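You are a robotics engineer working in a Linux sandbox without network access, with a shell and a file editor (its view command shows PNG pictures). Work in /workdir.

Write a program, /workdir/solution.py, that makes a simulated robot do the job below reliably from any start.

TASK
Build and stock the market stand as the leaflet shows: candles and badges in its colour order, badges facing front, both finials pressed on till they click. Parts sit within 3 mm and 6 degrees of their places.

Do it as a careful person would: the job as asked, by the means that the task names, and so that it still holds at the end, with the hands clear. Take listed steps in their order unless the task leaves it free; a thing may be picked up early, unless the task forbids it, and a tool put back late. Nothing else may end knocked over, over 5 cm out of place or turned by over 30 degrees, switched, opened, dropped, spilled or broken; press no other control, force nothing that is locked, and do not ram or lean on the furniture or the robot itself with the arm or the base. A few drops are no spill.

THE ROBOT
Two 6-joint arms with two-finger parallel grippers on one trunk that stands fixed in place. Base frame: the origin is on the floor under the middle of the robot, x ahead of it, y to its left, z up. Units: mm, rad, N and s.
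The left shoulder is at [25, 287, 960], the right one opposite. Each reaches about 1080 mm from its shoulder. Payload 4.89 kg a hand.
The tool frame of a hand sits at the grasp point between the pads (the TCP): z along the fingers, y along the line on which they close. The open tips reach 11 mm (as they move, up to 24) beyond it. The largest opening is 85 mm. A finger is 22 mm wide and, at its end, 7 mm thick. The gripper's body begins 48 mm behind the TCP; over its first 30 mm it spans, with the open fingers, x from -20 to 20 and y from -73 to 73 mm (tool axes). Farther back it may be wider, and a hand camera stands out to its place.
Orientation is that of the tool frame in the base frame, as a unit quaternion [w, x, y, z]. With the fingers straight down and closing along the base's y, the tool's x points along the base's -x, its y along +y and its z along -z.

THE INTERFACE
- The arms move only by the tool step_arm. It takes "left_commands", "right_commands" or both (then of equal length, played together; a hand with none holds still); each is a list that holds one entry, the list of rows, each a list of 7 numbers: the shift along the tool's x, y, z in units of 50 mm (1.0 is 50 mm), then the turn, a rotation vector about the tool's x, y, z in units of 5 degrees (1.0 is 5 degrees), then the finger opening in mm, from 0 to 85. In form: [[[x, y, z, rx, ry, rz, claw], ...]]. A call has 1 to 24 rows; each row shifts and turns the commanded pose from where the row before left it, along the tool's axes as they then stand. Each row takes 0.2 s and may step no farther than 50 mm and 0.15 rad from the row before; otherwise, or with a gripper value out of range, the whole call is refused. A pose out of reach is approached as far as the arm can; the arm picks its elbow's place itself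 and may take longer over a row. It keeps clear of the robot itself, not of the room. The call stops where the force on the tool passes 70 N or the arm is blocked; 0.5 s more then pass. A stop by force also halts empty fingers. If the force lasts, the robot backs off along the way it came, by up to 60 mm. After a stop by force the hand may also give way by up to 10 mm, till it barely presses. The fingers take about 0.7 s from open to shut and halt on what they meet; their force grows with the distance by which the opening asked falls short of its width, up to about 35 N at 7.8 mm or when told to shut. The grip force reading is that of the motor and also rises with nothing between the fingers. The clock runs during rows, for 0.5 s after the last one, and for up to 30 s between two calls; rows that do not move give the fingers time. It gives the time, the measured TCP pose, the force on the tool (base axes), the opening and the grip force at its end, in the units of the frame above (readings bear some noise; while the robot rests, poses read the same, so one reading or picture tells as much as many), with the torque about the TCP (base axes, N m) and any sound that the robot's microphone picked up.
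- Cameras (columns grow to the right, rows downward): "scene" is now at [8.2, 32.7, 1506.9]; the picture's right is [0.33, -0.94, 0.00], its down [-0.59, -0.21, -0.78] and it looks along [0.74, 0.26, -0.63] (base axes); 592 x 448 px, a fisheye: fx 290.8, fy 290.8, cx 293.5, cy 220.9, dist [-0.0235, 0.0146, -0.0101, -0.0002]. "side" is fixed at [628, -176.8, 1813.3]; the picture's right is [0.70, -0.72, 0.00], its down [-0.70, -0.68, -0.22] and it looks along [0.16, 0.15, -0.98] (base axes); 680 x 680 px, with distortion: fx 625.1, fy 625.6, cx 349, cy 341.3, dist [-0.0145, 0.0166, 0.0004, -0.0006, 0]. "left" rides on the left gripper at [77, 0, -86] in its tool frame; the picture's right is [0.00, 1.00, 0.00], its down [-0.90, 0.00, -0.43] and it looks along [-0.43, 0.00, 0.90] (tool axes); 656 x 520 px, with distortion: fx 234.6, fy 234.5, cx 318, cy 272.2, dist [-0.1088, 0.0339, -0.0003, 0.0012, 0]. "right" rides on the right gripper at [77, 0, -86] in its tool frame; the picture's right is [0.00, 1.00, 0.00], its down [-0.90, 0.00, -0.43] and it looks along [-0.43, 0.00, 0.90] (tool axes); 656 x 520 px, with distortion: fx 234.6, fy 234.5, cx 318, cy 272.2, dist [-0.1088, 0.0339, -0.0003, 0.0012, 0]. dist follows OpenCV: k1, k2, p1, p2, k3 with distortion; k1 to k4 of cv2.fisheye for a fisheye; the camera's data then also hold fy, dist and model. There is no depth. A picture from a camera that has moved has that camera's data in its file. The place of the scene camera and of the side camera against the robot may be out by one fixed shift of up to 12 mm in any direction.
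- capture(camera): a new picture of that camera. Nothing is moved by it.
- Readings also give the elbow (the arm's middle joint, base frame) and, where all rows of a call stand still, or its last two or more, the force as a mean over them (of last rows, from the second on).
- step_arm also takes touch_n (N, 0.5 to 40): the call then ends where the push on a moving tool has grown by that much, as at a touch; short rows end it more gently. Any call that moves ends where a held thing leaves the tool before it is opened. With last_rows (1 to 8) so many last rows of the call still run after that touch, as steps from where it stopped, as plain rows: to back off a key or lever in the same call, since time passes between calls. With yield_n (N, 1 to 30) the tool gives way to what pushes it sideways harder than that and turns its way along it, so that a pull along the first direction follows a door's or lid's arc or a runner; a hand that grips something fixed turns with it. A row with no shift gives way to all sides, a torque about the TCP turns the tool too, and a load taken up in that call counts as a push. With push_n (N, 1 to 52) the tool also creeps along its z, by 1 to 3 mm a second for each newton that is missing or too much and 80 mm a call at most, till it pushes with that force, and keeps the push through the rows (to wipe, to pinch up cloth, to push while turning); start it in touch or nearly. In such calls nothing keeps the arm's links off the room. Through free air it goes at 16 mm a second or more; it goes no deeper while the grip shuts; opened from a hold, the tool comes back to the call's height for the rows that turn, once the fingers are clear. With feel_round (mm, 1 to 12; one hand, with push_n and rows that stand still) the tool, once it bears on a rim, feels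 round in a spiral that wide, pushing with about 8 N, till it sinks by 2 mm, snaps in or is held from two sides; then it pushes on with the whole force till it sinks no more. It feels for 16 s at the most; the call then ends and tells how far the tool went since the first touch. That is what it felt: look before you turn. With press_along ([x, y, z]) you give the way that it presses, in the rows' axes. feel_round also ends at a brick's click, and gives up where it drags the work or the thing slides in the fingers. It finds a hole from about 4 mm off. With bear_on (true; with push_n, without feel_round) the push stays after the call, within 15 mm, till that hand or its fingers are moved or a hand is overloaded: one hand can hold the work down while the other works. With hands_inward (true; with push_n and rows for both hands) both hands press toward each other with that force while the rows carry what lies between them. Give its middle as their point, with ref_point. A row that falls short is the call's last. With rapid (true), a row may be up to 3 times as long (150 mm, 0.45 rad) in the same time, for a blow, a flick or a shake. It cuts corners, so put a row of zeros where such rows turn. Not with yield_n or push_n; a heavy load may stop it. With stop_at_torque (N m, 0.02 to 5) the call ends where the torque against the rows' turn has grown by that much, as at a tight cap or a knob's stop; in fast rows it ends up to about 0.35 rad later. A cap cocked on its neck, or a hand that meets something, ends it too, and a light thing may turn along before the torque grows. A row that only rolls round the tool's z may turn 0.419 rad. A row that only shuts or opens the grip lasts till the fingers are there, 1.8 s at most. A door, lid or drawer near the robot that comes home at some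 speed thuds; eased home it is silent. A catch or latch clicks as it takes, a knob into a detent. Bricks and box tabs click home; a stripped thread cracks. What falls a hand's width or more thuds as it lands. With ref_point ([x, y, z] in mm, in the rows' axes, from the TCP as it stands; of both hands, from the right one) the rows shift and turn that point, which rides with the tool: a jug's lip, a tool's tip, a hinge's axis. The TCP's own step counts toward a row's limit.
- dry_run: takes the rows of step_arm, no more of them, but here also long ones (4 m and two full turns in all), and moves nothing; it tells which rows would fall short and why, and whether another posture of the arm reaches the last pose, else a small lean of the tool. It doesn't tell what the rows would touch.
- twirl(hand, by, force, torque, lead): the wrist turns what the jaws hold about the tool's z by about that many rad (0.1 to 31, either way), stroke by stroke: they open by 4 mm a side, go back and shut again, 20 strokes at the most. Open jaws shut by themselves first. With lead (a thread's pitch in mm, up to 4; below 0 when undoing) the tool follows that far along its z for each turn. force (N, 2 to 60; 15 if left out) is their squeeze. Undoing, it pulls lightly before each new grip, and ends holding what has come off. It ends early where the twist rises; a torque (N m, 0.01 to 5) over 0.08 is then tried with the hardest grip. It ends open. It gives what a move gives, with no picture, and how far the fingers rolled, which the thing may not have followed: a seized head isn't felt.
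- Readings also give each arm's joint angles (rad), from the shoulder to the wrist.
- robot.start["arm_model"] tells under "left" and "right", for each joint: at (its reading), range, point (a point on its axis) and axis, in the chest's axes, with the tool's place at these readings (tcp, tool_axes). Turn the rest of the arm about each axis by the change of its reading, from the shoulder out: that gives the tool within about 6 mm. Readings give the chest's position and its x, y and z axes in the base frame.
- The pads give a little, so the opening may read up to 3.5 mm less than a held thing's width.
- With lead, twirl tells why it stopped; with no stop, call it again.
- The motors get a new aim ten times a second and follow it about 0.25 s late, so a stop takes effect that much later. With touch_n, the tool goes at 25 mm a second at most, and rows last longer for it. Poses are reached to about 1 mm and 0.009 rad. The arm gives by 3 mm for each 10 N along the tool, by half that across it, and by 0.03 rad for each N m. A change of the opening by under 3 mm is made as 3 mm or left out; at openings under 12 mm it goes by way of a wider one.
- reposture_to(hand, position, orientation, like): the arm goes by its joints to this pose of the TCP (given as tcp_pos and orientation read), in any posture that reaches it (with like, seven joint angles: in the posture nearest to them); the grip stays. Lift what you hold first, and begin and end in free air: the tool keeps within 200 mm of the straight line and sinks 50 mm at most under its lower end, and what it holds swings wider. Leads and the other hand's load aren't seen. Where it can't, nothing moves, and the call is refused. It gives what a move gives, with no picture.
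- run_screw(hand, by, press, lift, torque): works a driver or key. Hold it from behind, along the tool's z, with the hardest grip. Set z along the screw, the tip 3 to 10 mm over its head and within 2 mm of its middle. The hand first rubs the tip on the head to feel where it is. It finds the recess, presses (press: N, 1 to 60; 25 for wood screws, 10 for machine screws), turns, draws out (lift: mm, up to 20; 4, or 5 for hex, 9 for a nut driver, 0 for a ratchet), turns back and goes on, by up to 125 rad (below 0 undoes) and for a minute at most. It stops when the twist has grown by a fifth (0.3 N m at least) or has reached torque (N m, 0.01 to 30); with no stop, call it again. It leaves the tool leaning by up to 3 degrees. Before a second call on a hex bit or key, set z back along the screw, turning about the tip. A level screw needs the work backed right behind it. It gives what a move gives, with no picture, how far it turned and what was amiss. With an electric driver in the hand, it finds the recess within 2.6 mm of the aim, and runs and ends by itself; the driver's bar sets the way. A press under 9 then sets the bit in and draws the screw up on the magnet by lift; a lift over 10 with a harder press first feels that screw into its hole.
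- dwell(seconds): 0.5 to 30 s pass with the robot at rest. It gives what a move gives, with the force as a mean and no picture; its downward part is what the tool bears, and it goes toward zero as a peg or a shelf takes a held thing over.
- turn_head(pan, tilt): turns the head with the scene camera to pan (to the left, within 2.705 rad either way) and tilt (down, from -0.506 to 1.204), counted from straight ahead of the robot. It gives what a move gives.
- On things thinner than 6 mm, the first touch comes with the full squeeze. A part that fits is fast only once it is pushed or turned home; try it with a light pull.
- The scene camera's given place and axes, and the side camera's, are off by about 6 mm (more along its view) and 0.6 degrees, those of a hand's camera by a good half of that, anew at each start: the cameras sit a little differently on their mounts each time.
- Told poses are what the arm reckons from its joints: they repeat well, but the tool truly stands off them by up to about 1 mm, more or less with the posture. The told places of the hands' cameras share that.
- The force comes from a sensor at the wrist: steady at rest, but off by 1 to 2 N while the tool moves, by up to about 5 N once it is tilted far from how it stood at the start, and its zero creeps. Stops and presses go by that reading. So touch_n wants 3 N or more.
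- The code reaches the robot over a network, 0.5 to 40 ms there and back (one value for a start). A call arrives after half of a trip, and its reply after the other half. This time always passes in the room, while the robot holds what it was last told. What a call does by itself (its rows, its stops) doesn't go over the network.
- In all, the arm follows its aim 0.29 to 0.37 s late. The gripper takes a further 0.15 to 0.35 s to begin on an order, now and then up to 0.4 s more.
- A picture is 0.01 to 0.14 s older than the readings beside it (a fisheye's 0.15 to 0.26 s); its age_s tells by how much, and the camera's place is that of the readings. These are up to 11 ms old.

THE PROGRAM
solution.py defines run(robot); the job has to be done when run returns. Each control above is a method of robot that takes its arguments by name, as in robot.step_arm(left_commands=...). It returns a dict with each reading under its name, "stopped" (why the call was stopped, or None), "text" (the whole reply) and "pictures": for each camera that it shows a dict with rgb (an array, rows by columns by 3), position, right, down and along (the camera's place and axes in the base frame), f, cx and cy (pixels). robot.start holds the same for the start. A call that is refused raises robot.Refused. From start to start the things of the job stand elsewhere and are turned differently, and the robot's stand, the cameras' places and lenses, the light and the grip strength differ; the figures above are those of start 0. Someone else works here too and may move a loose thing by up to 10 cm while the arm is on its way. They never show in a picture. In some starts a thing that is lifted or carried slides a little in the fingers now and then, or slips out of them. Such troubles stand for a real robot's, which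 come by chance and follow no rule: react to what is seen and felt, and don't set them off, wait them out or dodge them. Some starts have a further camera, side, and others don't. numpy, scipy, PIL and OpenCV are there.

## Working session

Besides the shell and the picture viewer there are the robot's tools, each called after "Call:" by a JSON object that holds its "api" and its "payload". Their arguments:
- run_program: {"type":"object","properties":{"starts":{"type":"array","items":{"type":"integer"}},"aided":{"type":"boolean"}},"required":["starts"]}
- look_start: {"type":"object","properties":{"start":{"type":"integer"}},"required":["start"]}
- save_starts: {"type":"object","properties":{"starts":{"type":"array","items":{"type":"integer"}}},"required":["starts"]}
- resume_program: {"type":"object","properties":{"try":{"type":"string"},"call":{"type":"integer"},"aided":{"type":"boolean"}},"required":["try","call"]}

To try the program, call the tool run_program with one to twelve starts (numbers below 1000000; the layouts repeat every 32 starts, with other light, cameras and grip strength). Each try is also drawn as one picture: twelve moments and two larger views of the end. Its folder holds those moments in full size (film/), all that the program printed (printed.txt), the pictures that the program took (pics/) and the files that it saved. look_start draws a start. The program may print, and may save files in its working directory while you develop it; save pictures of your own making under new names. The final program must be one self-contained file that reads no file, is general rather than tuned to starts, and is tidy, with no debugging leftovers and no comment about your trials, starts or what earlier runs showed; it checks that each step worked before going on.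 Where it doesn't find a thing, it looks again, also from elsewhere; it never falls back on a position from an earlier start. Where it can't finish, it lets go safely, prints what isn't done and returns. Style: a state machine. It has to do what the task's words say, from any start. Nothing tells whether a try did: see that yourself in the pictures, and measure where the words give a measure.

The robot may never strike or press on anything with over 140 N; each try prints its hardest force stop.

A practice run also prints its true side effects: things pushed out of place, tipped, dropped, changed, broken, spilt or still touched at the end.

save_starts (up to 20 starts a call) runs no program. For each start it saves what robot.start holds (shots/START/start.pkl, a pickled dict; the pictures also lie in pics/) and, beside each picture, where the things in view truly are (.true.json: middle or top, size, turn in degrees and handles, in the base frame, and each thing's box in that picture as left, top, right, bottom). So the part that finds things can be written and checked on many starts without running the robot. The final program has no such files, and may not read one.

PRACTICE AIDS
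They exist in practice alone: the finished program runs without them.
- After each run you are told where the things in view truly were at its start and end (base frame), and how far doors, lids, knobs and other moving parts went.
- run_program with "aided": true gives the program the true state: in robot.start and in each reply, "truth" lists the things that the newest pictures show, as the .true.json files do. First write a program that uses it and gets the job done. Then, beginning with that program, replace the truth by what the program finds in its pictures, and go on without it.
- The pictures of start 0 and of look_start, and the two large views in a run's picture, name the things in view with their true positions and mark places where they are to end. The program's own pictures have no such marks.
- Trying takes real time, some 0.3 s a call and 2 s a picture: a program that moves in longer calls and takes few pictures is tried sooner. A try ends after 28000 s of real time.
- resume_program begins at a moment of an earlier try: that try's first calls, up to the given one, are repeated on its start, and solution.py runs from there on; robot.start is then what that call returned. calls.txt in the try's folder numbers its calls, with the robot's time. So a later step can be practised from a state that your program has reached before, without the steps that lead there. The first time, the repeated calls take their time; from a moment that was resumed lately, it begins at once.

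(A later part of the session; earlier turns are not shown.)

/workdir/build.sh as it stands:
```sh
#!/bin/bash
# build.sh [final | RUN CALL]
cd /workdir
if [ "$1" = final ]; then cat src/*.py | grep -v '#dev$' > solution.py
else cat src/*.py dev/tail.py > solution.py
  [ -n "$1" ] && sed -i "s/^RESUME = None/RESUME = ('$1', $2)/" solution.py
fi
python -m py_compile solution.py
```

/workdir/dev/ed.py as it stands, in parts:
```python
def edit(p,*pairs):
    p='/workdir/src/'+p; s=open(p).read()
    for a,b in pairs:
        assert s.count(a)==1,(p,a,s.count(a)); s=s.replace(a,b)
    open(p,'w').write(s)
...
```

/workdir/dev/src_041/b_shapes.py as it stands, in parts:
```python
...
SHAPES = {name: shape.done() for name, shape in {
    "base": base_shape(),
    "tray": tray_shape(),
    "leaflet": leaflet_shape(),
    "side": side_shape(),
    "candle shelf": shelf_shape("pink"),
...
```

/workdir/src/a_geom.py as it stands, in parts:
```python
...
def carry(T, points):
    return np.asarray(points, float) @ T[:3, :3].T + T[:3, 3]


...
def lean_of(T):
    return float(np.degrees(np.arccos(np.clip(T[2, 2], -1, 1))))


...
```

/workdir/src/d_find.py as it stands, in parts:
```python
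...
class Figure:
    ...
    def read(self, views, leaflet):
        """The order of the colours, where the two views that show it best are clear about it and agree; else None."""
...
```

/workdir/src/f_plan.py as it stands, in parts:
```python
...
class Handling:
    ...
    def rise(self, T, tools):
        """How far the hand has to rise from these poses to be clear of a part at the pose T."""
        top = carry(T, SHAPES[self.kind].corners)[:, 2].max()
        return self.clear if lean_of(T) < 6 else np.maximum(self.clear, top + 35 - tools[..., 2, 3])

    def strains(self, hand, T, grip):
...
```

```bash
cd /workdir && python - <<'E'
exec(open('/workdir/dev/ed.py').read())
edit('f_plan.py',('''        top = carry(T, SHAPES[self.kind].corners)[:, 2].max()
        return self.clear if lean_of(T) < 6 else np.maximum(self.clear, top + 35 - tools[..., 2, 3])
''','''        if T[..., 2, 2].min() > np.cos(np.radians(6)):
            return self.clear
        return np.maximum(self.clear, carry(T, SHAPES[self.kind].corners)[:, 2].max() + 35 - tools[..., 2, 3])
'''))
E
./build.sh; time python dev/fake.py | tail -4; cat src/g_job.py | head -420
```

```text
[0 0s p0] before left [-69.  10.  -0.] [0. 0. 0.]
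[0 0s p0] pushed None [0. 0. 0.] [-0.  0. -0.]
[0 0s p0] inspect [(1.0, 1), (1.0, 1), (1.0, 1), (1.0, 1), (1.0, 1), (1.0, 1), (1.0, 1), (1.0, 1), (1.0, 1), (1.0, 1), (1.0, 1), (1.0, 1), (1.0, 1), (1.0, 1), (1.0, 1), (1.0, 1), (1.0, 1)]
The stand is built and stocked.
# ---------------------------------------------------------------------------
# The job
# ---------------------------------------------------------------------------

# Poses to look over the table from: position, yaw and tilt.
TOURS = {
    "right": [((860, -290, 1000), 0, 0), ((880, -240, 980), 0, 20), ((900, -20, 950), 0, 45),
              ((870, 10, 1000), 0, 20), ((790, 10, 1000), 0, 0)],
    "left": [((800, 320, 1000), 0, 0), ((900, 320, 980), 0, 10)],
}
DETOURS = [(0, 0, 0), (-20, 40, 20), (20, -40, 10), (-50, 0, 40)]       # shifts of the tours for further looks
LOOK_HEIGHT = 920.0
TWIST_PER_MM = 1.5              # degrees that the base turns in the grip for each mm that it pries the fingers apart

MAX_SLIDES, MAX_MISHAPS = 7, 9


class Step:
    """A place on the base or the tray, the part that belongs there, and the steps whose parts carry it."""

    def __init__(self, kind, colour, root, place, supports=()):
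        self.kind, self.colour, self.root, self.place, self.supports = kind, colour, root, place, supports
        self.ledges = (TRAY_TOP - place[2, 3],) if root.kind == "tray" else HANDLING[kind].ledges
        self.depth = self.ledges[0]
        self.part, self.proud, self.clicked, self.passed, self.presses = None, False, False, False, 0

    def __str__(self):
        return f"{self.colour} {self.kind}"

    def carrier(self):
        if not self.supports:
            return self.root
        return self.supports[0].part if len(self.supports) == 1 else self.supports[0].part.parent

    def seat(self):
        """Where the part has to go, as its supports really stand."""
        if not self.supports:
            return self.root.world() @ self.place
        x, y, z = self.place[:3, 3]
        first, last = self.supports[0], self.supports[-1]
        xs = (x - 50, x + 50) if first is last else (first.place[0, 3], last.place[0, 3])
        left, right = [carry(support.part.world() @ inverse(support.place), (at, y, z + self.depth))
                       for support, at in zip((first, last), xs)]
        yaw = np.degrees(np.arctan2(*(right - left)[1::-1]))
        return at_height(pose((left + right) / 2), TABLE_Z + z) @ turn(EZ, yaw)


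def leaflet_steps(base, badges, candles):
    sides = [Step("side", "brown", base, shift(x, 0, 8) @ turn(EZ, 90)) for x in (-125, 125)]
    lower = Step("candle shelf", "pink", base, shift(0, -30, 56), sides)
    upper = Step("badge shelf", "teal", base, shift(0, 30, 92), sides)
    posts = [Step("post", "amber", base, shift(x, 30, 93), [upper]) for x in (-100, 100)]
    sign = Step("sign", "cream", base, shift(0, 30, 174), posts)
    return (sides + [lower, upper]
            + [Step("badge", colour, base, shift(44 * i, 30, 95), [upper]) for colour, i in zip(badges, ROW)]
            + [Step("candle", colour, base, shift(54 * i, -30, 20), [lower]) for colour, i in zip(candles, ROW)]
            + posts + [sign] + [Step("finial", "red", base, shift(x, 30, 211), [sign]) for x in (-100, 100)])


class Job:
    """The state machine. Each state is a method that returns the next one; a Trouble leads to recover."""

    def __init__(self, robot):
        self.refused = robot.Refused
        self.hands = [Hand(robot, "left"), Hand(robot, "right")]
        self.left, self.right = self.hands
        self.things, self.parts, self.steps, self.views = [], [], [], []
        self.hand = self.base = self.tray = self.leaflet = self.tray_places = self.room_at = self.area = None
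        self.step = self.plan = self.goal = self.lost = None
        self.slides, self.mishaps, self.misses, self.unread = 0, 0, [], set()

    def run(self):
        state = self.survey
        while state:
            try:
                log("state", state.__name__, quiet=True)  #dev
                state = state()
            except (Trouble, self.refused) as trouble:
                print(f"{self.step or state.__name__}: {trouble}")
                log("TROUBLE", state.__name__, trouble)  #dev
                state = None if state == self.give_up else self.recover

    # ----- moving -----

    def other_hand(self, hand):
        return self.right if hand is self.left else self.left

    def use(self, hand):
        """Park the other arm, so that this one has the table to itself."""
        if hand is not self.hand:
            self.park(self.other_hand(hand))
            self.hand = hand

    def park(self, hand):
        self.travel(hand, tool_pose((470, 460 * hand.sign, 1050)))

    def travel(self, hand, goal):
        for T in route(hand, goal, self.things):
            if (distance(T, hand.tool) > 1.5 or angle(T, hand.tool) > 1) and not hand.go(T, 32 if hand.load else 45):
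                raise Trouble(f"the {hand.name} arm was stopped: {hand.stopped}")
        if distance(goal, hand.tool) > 8:
            raise Trouble(f"the {hand.name} arm fell short")

    def withdraw(self, slant=0):
        """Open the fingers and draw them off the part."""
        hand, part = self.hand, self.plan.part
        hand.grip(self.plan.grip.opening)
        clear = HANDLING[part.kind].rise(part.world(), hand.tool)
        goal = hand.within_reach(pose(way_out(hand.tool, slant) * (clear + 10)) @ hand.tool)
        hand.glide((goal - hand.tool)[:3, 3], 15)

    def draw_out(self, height):
        """Raise the held part gently out of what it sits in. Where that comes along, set it back: False."""
        hand, start = self.hand, self.hand.tool
        hand.ease()
        for aside in (1, -2, 2, -1):
            free = hand.rise(start[2, 3] + height - hand.tool[2, 3], 3.5, touch_n=4.5)
            log("draw", round(hand.tool[2, 3] - start[2, 3], 1), hand.force - hand.free_force, quiet=free)  #dev
            if hand.force[2] < hand.free_force[2] - 4.5:
                break
            if free:
                return True
            hand.glide(0.7 * aside * hand.tool[:3, 1])
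        hand.glide((start - hand.tool)[:3, 3], 3.0, touch_n=10)
        return False

    # ----- looking -----

    def look_from(self, hand, T):
        """A view from the pose T, or from as little over it as is safe."""
        self.use(hand)
        obstacles = obstacles_of(self.things, but=hand.load)
        tools = [hand.within_reach(shift(z=z) @ T) for z in range(0, 200, 15)]
        self.travel(hand, next((T for T in tools if is_clear(hand, T, obstacles)), tools[-1]))
        return hand.look()

    def sample(self, hand):
        return next(view for view in self.views if view.hand is hand)

    def tour(self, hand):
        detour = pose(DETOURS[self.mishaps % len(DETOURS)])
        return [self.look_from(hand, detour @ tool_pose(*stop)) for stop in TOURS[hand.name]]

    def circle(self, hand, thing, yaws, height):
        """Views of a thing, from this height or as little more as is safe, with the hand turned by each of the yaws."""
        views, sample = [], self.sample(hand)
        obstacles = obstacles_of(self.things, but=hand.load)
        for yaw in yaws:
            for z in np.arange(height, 1130, 30):
                over = at_height(pose(thing.middle()), z) @ turn(EZ, yaw)
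                tools = [hand.within_reach(over @ tool_pose((x, y, 0), 0, tilt))
                         for x in (-40, 0, 40) for y in (-50, 0, 50) for tilt in (0, 20)]
                tools = [T for T in tools if hand.strain(T) < np.inf and is_clear(hand, T, obstacles)]
                if tools:
                    views.append(self.look_from(hand, max(tools, key=lambda T: sample.moved_to(T).coverage(thing))))
                    break
        return views

    def step_aside(self):
        """A view from beside where the hand is, which shows the face of what it has just let go."""
        hand, obstacles = self.hand, obstacles_of(self.things)
        tools = [hand.within_reach(shift(z=z) @ hand.tool @ shift(y=y)) for z in (0, 20, 40, 80) for y in (-50, 50)]
        return self.look_from(hand, next((T for T in tools if is_clear(hand, T, obstacles)), hand.tool))

    def find(self, kind, colour, views, z, yaws, spread, play=SETTLED):
        (score, T), = ColourMap(views).places(SHAPES[kind].marks, shift(z=z), yaws, 1)
        thing = Thing(kind, colour, T, play)
        fit(views, {thing: spread}, self.things, (12, 8, 4, 2))
        log("find", kind, round(score, 2), thing.pose[:3, 3], round(yaw_of(thing.pose), 1), round(lean_of(thing.pose), 1), round(agreement(views, [thing], self.things), 2))  #dev
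        if score < 0.4:
            raise Trouble(f"the {kind} is not to be seen")
        self.things.append(thing)
        return thing

    def find_again(self, root):
        """Look at the base or the tray from above, and find it also where it has been moved."""
        before = root.pose  #dev
        views = self.circle(self.hand, root, (0,), 980 + 25 * (self.mishaps % 3))
        if track(views, root, self.things) < 0.8:
            views += self.circle(self.hand, root, (-45, 45), 1020)
            seek_moved(views, root, self.things)
            if track(views, root, self.things) < 0.5:
                raise Trouble(f"the {root.kind} is not to be seen")
        log("again", root.kind, root.pose[:3, 3], round(yaw_of(root.pose), 1), tw(before, root.pose), len(views), round(agreement(views, [root], self.things), 2))  #dev

    def fill_tray(self, views):
        def add(kind, colour, T):
            part = Thing(kind, colour, T)
            part.seat(self.tray.pose @ T, self.tray)
            self.tray_places[part] = T
            self.parts.append(part)
            self.things.append(part)
            return part

        for x in (35, 90):
            add("side", "brown", shift(x, 70, 4) @ turn(EZ, 90))
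        for x in (-90, -30):
            add("post", "amber", shift(x, 115, 5))
        for kind, y, colours in (("badge", -120, BADGE_FIGURE.colours), ("candle", -55, CANDLE_FIGURE.colours)):
            row = [add(kind, None, shift(58 * i, y, 4)) for i in ROW]
            table = [[presence(views, Thing(kind, colour, part.world()), []) for colour in colours] for part in row]
            order, _, lead = best_order(np.sqrt(table), colours)
            log(kind, order, round(lead, 2))  #dev
            if lead < 0.4:
                raise Trouble(f"the {kind}s in the tray cannot be told apart")
            for part, colour in zip(row, order):
                part.colour = colour
        on_tray = ColourMap(views, self.things, around(self.tray.pose[:2, 3], 130))
        for score, T in on_tray.places(SHAPES["finial"].marks, shift(z=TABLE_Z + TRAY_TOP), [0], 2):
            log("finial", round(score, 2), (inverse(self.tray.pose) @ T)[:3, 3])  #dev
            finial = add("finial", "red", inverse(self.tray.pose) @ T)
            finial.home, finial.play = None, UPRIGHT
            del self.tray_places[finial]
            fit(views, {finial: finial.play}, self.things, (8, 4, 2))

    def spot(self):
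        """Look at the part that is to be taken, and bring its pose up to date."""
        part, view = self.plan.part, self.hand.look()
        before = part.world()
        agreed = track([view], part.lineage()[-1], self.things)
        log("spot", tw(before, part.world()), round(agreed, 2), edge_count([view], [part], self.things), round(presence([view], part, self.things), 2), quiet=agreed > 0.7 and distance(before, part.world()) < 2.5)  #dev
        if agreed >= 0.5 and not is_missing([view], part, self.things):
            self.hand.trust(view)
        elif lean_of(before) > 6 and not part.parent and agreed > 0.25:
            part.pose = before          # the search saw this fallen part better than one close look does
        else:
            raise Trouble(f"the {part.kind} is not where it was")

    def sight(self, resting=False):
        """Look at the held part and at its seat, and bring both up to date."""
        hand, root, view = self.hand, self.step.root, self.hand.look()
        before = hand.load.pose, root.pose  #dev
        track_load([view], hand.load, self.things, resting)
        agreed = track([view], root, self.things)
        log("sight part", tw(before[0], hand.load.pose), edge_count([view], [hand.load], self.things), "root", tw(before[1], root.pose)[[0, 1, 5]], round(agreed, 2))  #dev
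        if agreed < (0.5 if root is self.base else 0.3):
            raise Trouble(f"the {root.kind} is not where it was")
        hand.trust(view)
        return view

    # ----- states: getting ready -----

    def survey(self):
        """Find the base, the tray and the leaflet, and learn how the right hand's camera sits."""
        self.things, self.parts, self.tray_places = [], [], {}
        for hand in self.hands:
            hand.claw, hand.mount, hand.cast = 20.0, hand.told_mount, None
        self.views = views = self.tour(self.right)
        self.base = self.find("base", "wood", views, TABLE_Z, FULL_TURN, ON_TABLE)
        self.tray = self.find("tray", "wood", views, TABLE_Z, FULL_TURN, ON_TABLE)
        self.leaflet = self.find("leaflet", "cream", views[1:3], TABLE_Z, np.arange(-150, -30, 3.0), LEANING)
        views += self.circle(self.right, self.base, (-60, 75), 950)
        self.calibrate([self.base, self.tray])
        self.fill_tray(views)
        return self.survey_rack

    def calibrate(self, things):
        fit(self.views, dict.fromkeys(things, ON_TABLE), self.things, (10, 6, 3, 2, 2), calibrate=True)
        errors = [outline_errors([view], [thing], self.things) for view in self.views for thing in things]
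        log("calibrate", self.base.pose[:3, 3], round(yaw_of(self.base.pose), 2), [round((e < 1.2).mean(), 2) for e in errors if len(e) > 200])  #dev
        if any(np.percentile(each, 35) > 1.2 for each in errors if len(each) > 200):
            raise Trouble("the pictures do not agree with each other")

    def survey_rack(self):
        """Learn how the left hand's camera sits, and find the shelves and the sign."""
        views = self.tour(self.left)
        self.views = self.views + views
        views += self.circle(self.left, self.base, (0, -75, 60), 950)
        self.views += views[len(TOURS["left"]):]
        self.calibrate([self.base])
        for kind, colour in (("candle shelf", "pink"), ("badge shelf", "teal"), ("sign", "cream")):
            self.parts.append(self.find(kind, colour, views, RACK_Z, HALF_TURN, ON_RACK, LOOSE))
        for part in self.parts[-3:]:
            seek_on_rack(views, part, self.things)
            log("rack", part.pose[:3, 3], round(agreement(views, [part], self.things), 2))  #dev
        colours = ColourMap(self.views, self.things)
        self.room_at, self.area = colours.room_around(self.base), colours.table_area()
        log("area", np.array(self.area).ravel())  #dev
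        return self.read_leaflet

    def read_leaflet(self):
        fit(self.views, {self.leaflet: LEANING}, self.things, (12, 8, 4, 2))
        badges, candles = [figure.read(self.views, self.leaflet) for figure in (BADGE_FIGURE, CANDLE_FIGURE)]
        if not (badges and candles):
            raise Trouble("the colours on the leaflet are not clear")
        print(f"The leaflet shows the badges {', '.join(badges)} and the candles {', '.join(candles)}.")
        self.steps, self.mishaps = leaflet_steps(self.base, badges, candles), 0
        return self.make_room

    def parts_for(self, step):
        return [part for part in self.parts
                if (part.kind, part.colour) == (step.kind, step.colour) and self.base not in part.lineage()]

    def make_room(self):
        """Draw the bare base to where the arms reach all its places, if they do so badly where it lies."""
        demands = [(self.parts_for(step)[0], step.place) for step in self.steps
                   if step.kind in ("side", "badge", "finial") and abs(step.place[0, 3]) > 50]
        found = self.slides < MAX_SLIDES and plan_slide(self.base, demands, self.hands, self.things, self.room_at)
        if not found:
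            return self.choose
        self.plan, self.goal = found
        log("slide to", self.goal[:3, 3], round(yaw_of(self.goal)), self.plan.hand.name, round(self.plan.cost, 1))  #dev
        return self.approach

    def slide(self):
        """Draw the base to its goal. Where it has twisted and pried the fingers apart, turn them square with it."""
        hand, base = self.hand, self.base
        grip, width = inverse(base.pose) @ hand.tool, hand.opening
        hand.follow([T @ grip for T in slide_path(base.pose, self.goal)[1:]], touch_n=25)
        log("slid", hand.stopped, hand.force, hand.opening, twist_between(self.goal @ grip, hand.tool)[:3])  #dev
        for _ in range(3):
            if hand.opening > width + 0.8:
                twist = np.copysign(TWIST_PER_MM * (hand.opening - width), hand.torque[2])
                hand.go(hand.tool @ turn(hand.tool[2, :3], twist))
                log("untwist", twist, hand.opening, hand.torque)  #dev
        drawn = hand.tool @ inverse(grip)
        base.pose = shift(*drawn[:2, 3], TABLE_Z) @ turn(EZ, yaw_of(drawn))
        self.slides += 1
        self.withdraw()
        self.find_again(base)
        return self.make_room

    # ----- states: taking a part -----

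    def stopovers(self, part):
        """Steps that put a part into one of the tray's free places for its kind, either way round."""
        free = [T for other, T in self.tray_places.items() if other.kind == part.kind and other.parent is not self.tray]
        yaws = (0, 180) if part.kind in ("side", "badge") else (0,)
        return [Step(part.kind, part.colour, self.tray, place @ turn(EZ, yaw)) for place in free for yaw in yaws]

    def best_plan(self, parts, steps):
        """The cheapest plan that brings one of the parts to the seat of one of the steps, with that step."""
        plans = [(plan_move(part, part.as_seated(), step.seat(), self.hands, self.things), step)
                 for part in parts for step in steps]
        return min((one for one in plans if one[0]), key=lambda one: one[0].cost, default=(None, self.step))

    def next_step(self):
        return next((step for step in self.steps if not step.part), None)

    def choose(self):
        """Plan the next step. A fallen part may have to go by way of the tray, or be laid down afresh."""
        self.step = step = self.next_step()
        self.plan = self.goal = None
        if not step:
            return self.square_up
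        if self.mishaps > MAX_MISHAPS:
            return self.give_up
        self.plan, _ = self.best_plan(self.parts_for(step), [step])
        part = min(self.parts_for(step), key=lambda part: bool(part.parent))
        if not self.plan:
            stopovers = [other for other in self.stopovers(part)
                         if plan_move(part, other.seat(), step.seat(), self.hands, self.things)]
            self.plan, self.step = self.best_plan([part], stopovers)
        if not self.plan:
            goals = [step.seat()] + [other.seat() for other in stopovers]
            self.plan, self.goal = plan_turn_over(part, goals, self.hands, self.things, self.room_at)
        if not self.plan:
            self.lost = None if part.parent else part
            return self.nudge
        log("==", str(self.step), self.plan.hand.name, tool_angles(self.plan.grip.pose).round(), round(self.plan.cost, 1), self.step.root.kind if self.goal is None else self.goal[:3, 3])  #dev
        return self.approach

    def nudge(self):
        """Push a part that no grip can take clear of what hems it in, or nearer to the robot."""
        found = self.lost and plan_nudge(self.lost, self.hands, self.things, self.area, self.mishaps)
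        if found:
            hand, first, last, rolls = found
            self.use(hand)
            hand.claw = 0.0
            self.travel(hand, hand.within_reach(shift(z=30) @ first))
            if hand.go(shift(z=5) @ first, 5.0, touch_n=4):
                hand.go(shift(z=-6 * rolls) @ first, 1.5, touch_n=4)
            if rolls:
                hand.rise(-1.2)
            log("nudge", hand.name, tool_angles(first).round(), tool_angles(last).round(), (last - first)[:3, 3], rolls, (hand.tool - first)[:3, 3], hand.force)  #dev
            hand.go(shift(z=hand.tool[2, 3] - first[2, 3]) @ last, 4.0, touch_n=6)
            swept = (hand.tool - first)[:3, 3] * (1, 1, 0)
            self.lost.pose = pose(swept / 2 if rolls else swept) @ self.lost.pose
            hand.glide(-3 * unit(swept))
            hand.rise(30, 10)
        raise Trouble("no grip reaches both the part and its place")

    def grip_pose(self, short=0.0):
        """The tool's pose for the grip, or that far short of it."""
        T = self.plan.part.as_seated() @ self.plan.pick_turn
        return pose(way_out(T @ self.plan.grip.pose, self.plan.slant) * short) @ T @ self.plan.grip.pose

    def approach(self):
        hand, over = self.plan.hand, self.grip_pose(self.plan.clear)
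        self.use(hand)
        hand.claw = self.plan.grip.opening
        self.travel(hand, hand.within_reach(at_height(over, max(LOOK_HEIGHT, over[2, 3]))))
        self.spot()
        return self.descend

    def descend(self):
        hand, guard = self.hand, {"touch_n": 6} if lean_of(self.plan.part.world()) > 6 else {}
        if not (hand.go(self.grip_pose(self.plan.clear), 25, **guard) and hand.go(self.grip_pose(6), touch_n=6)):
            raise Trouble("the fingers met something")
        self.spot()
        hand.free_force = hand.force
        hand.go(self.grip_pose(3), touch_n=4)
        hand.glide((self.grip_pose() - hand.tool)[:3, 3], 2.0, touch_n=4)
        if self.plan.grip.grounded and not hand.bears():
            hand.rise(-4, 1.0, touch_n=3.5)
        log("at grip", twist_between(self.grip_pose(), hand.tool)[:3], hand.stopped, hand.force, quiet=not hand.stopped)  #dev
        return self.grasp

    def grasp(self):
        hand, plan = self.hand, self.plan
        held, before = inverse(hand.tool) @ plan.part.world() @ plan.pick_turn, hand.force
        if plan.grip.grounded:          # fingers that miss a flat part must not shut against the ground
            hand.grip(plan.grip.width - 3)
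        if not plan.grip.grounded or hand.opening > plan.grip.width - 1.5:
            hand.grip(0.0)
        log("grasp", hand.opening, hand.force - before, twist_between(inverse(plan.grip.pose), held)[:3])  #dev
        if hand.claw or not -4 < hand.opening - plan.grip.width < 2:
            raise Trouble("the fingers did not close on the part")
        if plan.part is self.base:
            return self.slide
real	0m17.628s
user	0m20.699s
sys	0m0.300s
```

```bash
cd /workdir && sed -n '421,900p' src/g_job.py
```

```text
        hand.take(plan.part, plan.grip.squared(held))
        return self.lift

    def lift(self):
        hand, plan = self.hand, self.plan
        if not self.draw_out(FIRST_LIFT):
            hand.let_go()
            raise Trouble("the part does not come free")
        away = way_out(hand.tool, plan.slant) * plan.clear
        if np.hypot(*away[:2]) > 5:
            hand.glide(away, 5.0, touch_n=6)
        if self.goal is not None:
            return self.set_down
        # A part held by the pads' corners creeps out of them till it is upright, so there is no time to show it.
        return self.bring if plan.grip.grounded or plan.grip in HANDLING[plan.part.kind].grips else self.show

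    def show(self):
        """Hold the part up before the other hand's camera, which sees from the side how it lies in the fingers."""
        hand, other, part = self.hand, self.other_hand(self.hand), self.plan.part
        self.travel(hand, tool_pose((560, 20 * hand.sign, 1060)))
        views = [hand.look()]
        other.claw = 20.0
        self.travel(other, tool_pose((575, 140 * other.sign, 1055), 0, 0, -35 * other.sign))
        views.append(other.look())
        self.park(other)
        before = part.pose  #dev
        hand.take(part, part.pose)
        track_load(views, part, self.things)
        part.home, part.play = part.pose, np.minimum(part.play, 0.4)
        log("show", tw(before, part.pose), [edge_count([view], [part], self.things) for view in views], views[1].wobble[:3])  #dev
        return self.replan

    # ----- states: seating it -----

    def seated_tool(self, height):
        """The tool's pose with the held part this high over its seat."""
        return shift(z=height) @ self.step.seat() @ self.plan.seat_turn @ inverse(self.plan.part.pose)

    def seat_axes(self):
        return self.step.seat() @ self.plan.seat_turn

    def offset(self):
        """The held part's position from its seat, in the axes that it will have there."""
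        return (inverse(self.seat_axes()) @ self.plan.part.world())[:3, 3]

    def bring(self):
        """Carry the part over all that stands on the base, and see that the base is still there."""
        hand, step = self.hand, self.step
        low = step.depth + SAG
        high = top_of([thing for thing in self.things if step.root in thing.lineage()]) + SAG - step.seat()[2, 3]
        for height in (high, low) if high > low + 12 else (low,):
            self.travel(hand, hand.within_reach(self.seated_tool(height)))
            self.sight()
        self.misses = []
        return self.gauge

    def hover(self, aside, height):
        """Shift the held part to this place over its seat."""
        self.hand.ease()
        for _ in range(2):
            miss = (self.seat_axes() @ pose((*aside, height)) - self.plan.part.world())[:3, 3]
            if np.hypot(*miss[:2]) > 0.45 or abs(miss[2]) > 1.5:
                self.hand.glide(miss)

    def sink(self, force, floors, beyond=4.5):
        """Lower the held part till it bears with the force, or is held up when a little beyond one of the floors."""
        hand = self.hand
        for floor in floors:
            now = self.offset()[2]
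            heights = np.arange(floor - beyond, now - 0.5, 1.5)
            heights = np.r_[heights[heights < floor + 6], heights[heights >= floor + 6][::2]][::-1]
            if len(heights):
                hand.follow([shift(z=height - now) @ hand.tool for height in heights], touch_n=force)
                log("sink", force, self.offset(), "TOUCH" if hand.stopped else "", hand.force - hand.free_force, quiet=not hand.bears())  #dev
                if hand.bears():
                    break
        return self.offset()[2]

    def rest_on_rim(self):
        """Take the held part to be level and at the height of the rim of its seat."""
        part, tool = self.plan.part, self.hand.tool
        swing = np.cross(part.pose[:3, 2], tool[2, :3])[1]
        part.pose = pose(PAD_MIDDLE) @ pose(axes=spin(swing * EY)) @ pose(-PAD_MIDDLE) @ part.pose
        part.home = part.pose = inverse(tool) @ shift(z=self.step.depth - self.offset()[2]) @ part.world()

    def gauge(self):
        """Rest the part on the rim of its seat. That levels it and tells its height, so a look shows the rest."""
        hand, part, step = self.hand, self.plan.part, self.step
        beside = HANDLING[part.kind].beside
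        aside = pose(self.seat_axes()[:3, :2] @ (beside or (0, 0)))
        height = max(self.offset()[2], step.depth + 4) if beside else step.depth + 8
        while hand.strain(aside @ self.seated_tool(height)) == np.inf and height > step.depth + 8:
            height -= 4
        if not hand.go(aside @ self.seated_tool(height), touch_n=8):
            raise Trouble("the part met something")
        hand.free_force = hand.force
        if not beside or self.sink(8, (step.depth,), 8.0) < step.depth - 6:
            self.sight()
            return self.insert
        before = part.pose  #dev
        self.rest_on_rim()
        view = self.sight(resting=True)
        self.rest_on_rim()
        fit([view], {part: part.play * (1, 1, 0.05, 1, 0.1, 1)}, self.things, (6, 3, 2))
        part.home = part.pose
        log("gauge", tw(before, part.pose), "off", tw(self.seat_axes(), part.world()), edge_count([view], [part], self.things))  #dev
        return self.insert

    def insert(self):
        """Lower the part into its seat; where it lands on a ledge, hop round till it goes on.

        A part that spans two supports and lands on one dips onto the other, which then goes along with the hops.
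        """
        hand, step, hop = self.hand, self.step, self.step.depth + 2.5
        hand.sounds = ""
        hand.rise(hop + 0.5 - self.offset()[2])
        if angle(hand.tool, self.seated_tool(0)) > 0.4:
            hand.go(pose(self.seat_axes()[:3, :2] @ likeliest_spot(self.misses)) @ self.seated_tool(hop + 0.5))
        dip = 5.0 if len(step.supports) > 1 else 1.5
        for _ in range(8 if len(step.supports) > 1 else 4):
            self.hover(likeliest_spot(self.misses), hop)
            height = self.sink(9, (*step.ledges, 0), 7.5 if step.kind == "side" else 4.5)
            if height < {"finial": 6.5, "side": 4.5}.get(step.kind, min(step.ledges) / 4):
                return self.settle
            self.misses.append(self.offset()[:2])
            ledge = min(step.ledges, key=lambda level: abs(level - height))
            if not ledge - dip < height < ledge + 1.5:
                break
            hop = min(ledge + 2.5, height + 4)
        if len(self.misses) >= 8 + 4 * self.mishaps or not self.draw_out(max(step.depth - height, 0) + 4 + 2 * dip):
            raise Trouble("the part does not go in")
        return self.gauge

    def settle(self):
        """Push a finial, or a side that sticks, on as far as the fingers' hold allows."""
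        kind = self.step.kind
        if (kind == "finial" and "snap" not in self.hand.sounds) or (kind == "side" and self.offset()[2] > 2.2):
            if self.sink(16, (0,)) < -3.5 and not self.hand.bears():
                raise Trouble("nothing bears the part")
        self.step.clicked = "snap" in self.hand.sounds
        return self.release

    def release(self):
        part, step = self.plan.part, self.step
        step.proud = self.offset()[2] > 2.2
        self.hand.let_go()
        part.seat(step.seat(), step.carrier())
        step.part, step.presses = part, 0
        self.withdraw()
        return self.verify

    def lose(self, step, why):
        """Take it that a step's part is no longer in its seat."""
        self.lost, step.part = step.part, None
        self.lost.lay(self.lost.world())
        raise Trouble(why)

    def verify(self):
        """See that the part sits in its place; press it down where that is in doubt or where it has to click."""
        step, part, view = self.step, self.step.part, self.step_aside()
        if track([view], step.root, self.things) < 0.5:
            raise Trouble(f"the {step.root.kind} is not where it was")
        log("verify", tw(step.seat(), part.world()), edge_count([view], [part], self.things), round(presence([view], part, self.things, -1), 2))  #dev
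        if is_missing([view], part, self.things):
            self.lose(step, "the part did not stay in its seat")
        doubtful = step.proud or agreement([view], [part], self.things) < 0.5
        if step.presses < (2 if step.kind == "finial" and not step.clicked else 1 if doubtful else 0):
            return self.press_down
        if step.root is self.base and not step.passed:
            step.passed, self.mishaps = True, 0
        if part in self.unread:
            return self.read_badge
        return self.inspect if self.next_step() and self.next_step().kind == "sign" else self.choose

    def read_badge(self):
        """Look at a badge that has lain with its front hidden, and so may have been stood on its head."""
        step, part = self.step, self.step.part
        self.unread.remove(part)
        found = plan_reading(part, [self.sample(hand) for hand in self.hands], self.things)
        if found:
            views = [self.look_from(*found)]
            track(views, step.root, self.things)
            if is_upside_down(views, part):
                print(f"{step}: it is upside down and has to be turned over")
                part.lay(on_its_head(part, part.world()), IN_SEAT)
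                step.part = None
        return self.choose

    def press_down(self):
        """Press on top of the part with the shut fingers, which also tells how high it stands."""
        step = self.step
        step.presses += 1
        step.part.seat(step.seat(), step.carrier())
        hand, T = plan_press(step.part, self.hands, self.things)
        self.use(hand)
        hand.claw, hand.sounds = 0.0, ""
        self.travel(hand, hand.within_reach(shift(z=step.depth + 8) @ T))
        view = hand.look()
        track([view], step.root, self.things)
        hand.trust(view)
        T = plan_press(step.part, [hand], self.things)[1]
        if hand.go(shift(z=5) @ T, 3.0, touch_n=4):
            hand.rise(-10, 1.5, touch_n=4)
        log("on top", hand.name, tool_angles(T), (hand.tool - T)[:3, 3], hand.force)  #dev
        for force in (28, 40, 52) if step.kind == "finial" else (10,):
            if "snap" not in hand.sounds and hand.tool[2, 3] > T[2, 3] - 4:
                hand.press(force)
                log("press", force, (hand.tool - T)[:3, 3], hand.force)  #dev
        height = hand.tool[2, 3] - T[2, 3]
        hand.rise(30, 10)
        hand.grip(30.0)
        step.clicked |= "snap" in hand.sounds
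        if abs(height) > 3.5 and not step.clicked:
            self.lose(step, "the part does not sit right")
        step.proud = False
        return self.verify

    # ----- states: putting things right, and ending -----

    def recover(self):
        """Draw the hand clear, look where things are now, and go on from there."""
        hand, plan, step = self.hand, self.plan, self.step
        self.mishaps += 1
        if self.mishaps > MAX_MISHAPS:
            return self.give_up
        if not self.steps:
            return self.survey
        if hand.load and self.goal is not None and self.find_resting_place():
            return self.set_down
        if hand.load:
            sunk = step.depth + 9 - self.offset()[2]
            if sunk > 2 and np.hypot(*self.offset()[:2]) < 10 and not self.draw_out(sunk):
                return self.release
            self.find_again(step.root)
            return self.show
        if plan and hand is plan.hand and distance(hand.tool, self.grip_pose()) < plan.clear:
            self.withdraw(plan.slant)
        if plan and plan.part is not self.base and not step.part:
            self.lost = plan.part
        self.find_again(self.base)
        if self.lost:
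            return self.search
        if step and step.part:
            return self.verify
        return self.choose if self.steps[0].part else self.make_room

    def replan(self):
        """Go on with the held part. Where its seat has got out of reach, put it into the tray or onto the table."""
        hand, part = self.hand, self.plan.part
        handling, obstacles = HANDLING[part.kind], obstacles_of(self.things, but=part)
        for step in [self.step] + self.stopovers(part):
            tools, strains = handling.strains(hand, step.seat(), inverse(part.pose))
            cost, i = roomiest(hand, tools, strains, self.plan.grip.width + 4, obstacles)
            if cost < np.inf:
                self.step, self.plan.seat_turn = step, handling.turns[i]
                return self.bring
        if not self.find_resting_place():
            raise Trouble("the seat is out of reach")
        return self.set_down

    def find_resting_place(self):
        """Make a free place on the table the goal for the held part, if the hand reaches one."""
        hand, part = self.hand, self.hand.load
        stance = pose(axes=spin(np.cross(hand.tool[:3, 2], -EZ)) @ part.world()[:3, :3])
        rests = resting_poses(part, [stance], part.middle(), self.things, self.room_at)
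        self.goal = next((T for T in rests if hand.strain(T @ inverse(part.pose)) < np.inf), None)
        self.plan.seat_turn = np.eye(4)
        return self.goal is not None

    def set_down(self):
        """Lay the held part on the table at the goal."""
        hand = self.hand
        T = self.goal @ self.plan.seat_turn @ inverse(hand.load.pose)
        self.travel(hand, hand.within_reach(shift(z=SAG) @ T))
        if hand.go(shift(z=4) @ T, 3.5, touch_n=5):
            hand.rise(-8, 1.5, touch_n=5)
        self.lost, self.mishaps = hand.load, self.mishaps + 1
        hand.let_go()
        self.withdraw()
        return self.search

    def views_round(self, part, height):
        hand = self.left if part.middle()[1] > 60 else self.right
        hand.claw = 20.0
        return self.circle(hand, part, (0, -65, 65), height)

    def seek(self, views, part):
        """Whether the views show the part somewhere on the table, and closer ones bear that out."""
        known = part, part.world(), self.things, self.area
        return (seek_part(views, *known, self.area)
                and seek_part(views + self.views_round(part, 880), *known, around(part.middle(), 60)))

    def search(self):
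        """Look for a part that is not where it was taken to be: round its old place, then all over the table."""
        part, step, self.plan, self.goal = self.lost, self.step, None, None
        if distance(part.world(), self.tray.pose) < 260:
            self.use(self.right)
            self.find_again(self.tray)
        views = self.views_round(part, 960)
        track(views, part, self.things)
        log("search", part.middle(), round(presence(views, part, self.things), 2), edge_count(views, [part], self.things))  #dev
        if presence(views, part, self.things) < 0.7 or agreement(views, [part], self.things) < 0.85:
            if not (self.seek(views, part) or self.seek(self.tour(self.left) + self.tour(self.right), part)):
                raise Trouble("the part is not to be seen")
            log("found", part.middle(), part.world()[:3, 2], part.world()[:3, 1])  #dev
        self.lost = None
        if not part.parent:
            rest(part, self.things)
        if part.kind == "badge" and part.world()[2, 1] > -0.7 and lean_of(part.world()) > 45:
            self.unread.add(part)
        if part in self.tray_places and is_at(part, self.tray.pose @ self.tray_places[part]):
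            part.seat(self.tray.pose @ self.tray_places[part], self.tray)
        elif is_at(part, step.seat()):
            part.seat(step.seat(), step.carrier())
            step.part, step.proud, step.presses = part, True, 0
            return self.verify
        return self.choose if self.steps[0].part or not part.parent else self.make_room

    def square_up(self):
        """Ease the shelves to the back of their play, which makes up for the badges' leaning forward in their slots."""
        base, found = self.base, plan_push(self.base, self.hands, self.things)
        if not found:
            return self.inspect
        hand, push = found
        self.use(hand)
        hand.claw, short = 0.0, shift(y=-8) @ push
        self.travel(hand, base.pose @ STANDOFF @ push)
        view = hand.look()
        if track([view], base, self.things) < 0.5:
            raise Trouble("the stand is not where it was")
        hand.trust(view)
        if hand.go(base.pose @ short, 5.0, touch_n=5):
            log('before', hand.name, tool_angles(hand.tool).round(), hand.force @ base.pose[:3, :3])  #dev
            hand.go(base.pose @ push, 1.0, touch_n=10)
        log('pushed', hand.stopped, hand.force @ base.pose[:3, :3], (inverse(base.pose) @ hand.tool - push)[:3, 3])  #dev
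        hand.follow([hand.within_reach(base.pose @ T) for T in (short, STANDOFF @ push)])
        hand.grip(20.0)
        return self.inspect

    def inspect(self):
        """Look the stand over, before the sign goes on and at the end. A part that is astray is taken again."""
        self.plan, views = None, self.circle(self.hand, self.base, (0, -60, 60), 1000)
        if track(views, self.base, self.things) < 0.5:
            raise Trouble("the stand is not where it was")
        log("inspect", [(round(float(presence(views, s.part, self.things)), 1), round(agreement(views, [s.part], self.things), 1)) for s in self.steps if s.part])  #dev
        for self.step in self.steps:
            part = self.step.part
            if not part:
                return self.choose
            if (part.kind == "post" and has_tipped(views, part, self.things)) or is_missing(views, part, self.things):
                self.lose(self.step, "the part is no longer in its seat")
        self.step = None
        return self.finish

    def finish(self):
        for hand in self.hands:
            self.park(hand)
        loose = sum(step.kind == "finial" and not step.clicked for step in self.steps)
        print(f"Not done: no click was heard from {loose} finial(s)." if loose else "The stand is built and stocked.")

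    def give_up(self):
        """Say what is left, lay down what is held, and draw the arms back."""
        left = ", ".join(str(step) for step in self.steps if not step.part) or "the last check"
        print("Not done:", left if self.steps else "nothing is built, as not all things could be made out")
        if self.hand and self.hand.load and self.find_resting_place():
            self.set_down()
        for hand in self.hands:
            self.park(hand)


def run(robot):
    Job(robot).run()
```

```bash
cd /workdir && ./build.sh final && awk 'length>120' solution.py | wc -l && grep -n "log(\|#dev\|pickle\|open(" solution.py; python -m pyflakes solution.py 2>/dev/null; wc -l solution.py; cp solution.py dev/final_048.py; rm -rf dev/src_048; cp -r src dev/src_048
```

```text
0
2569 solution.py
```

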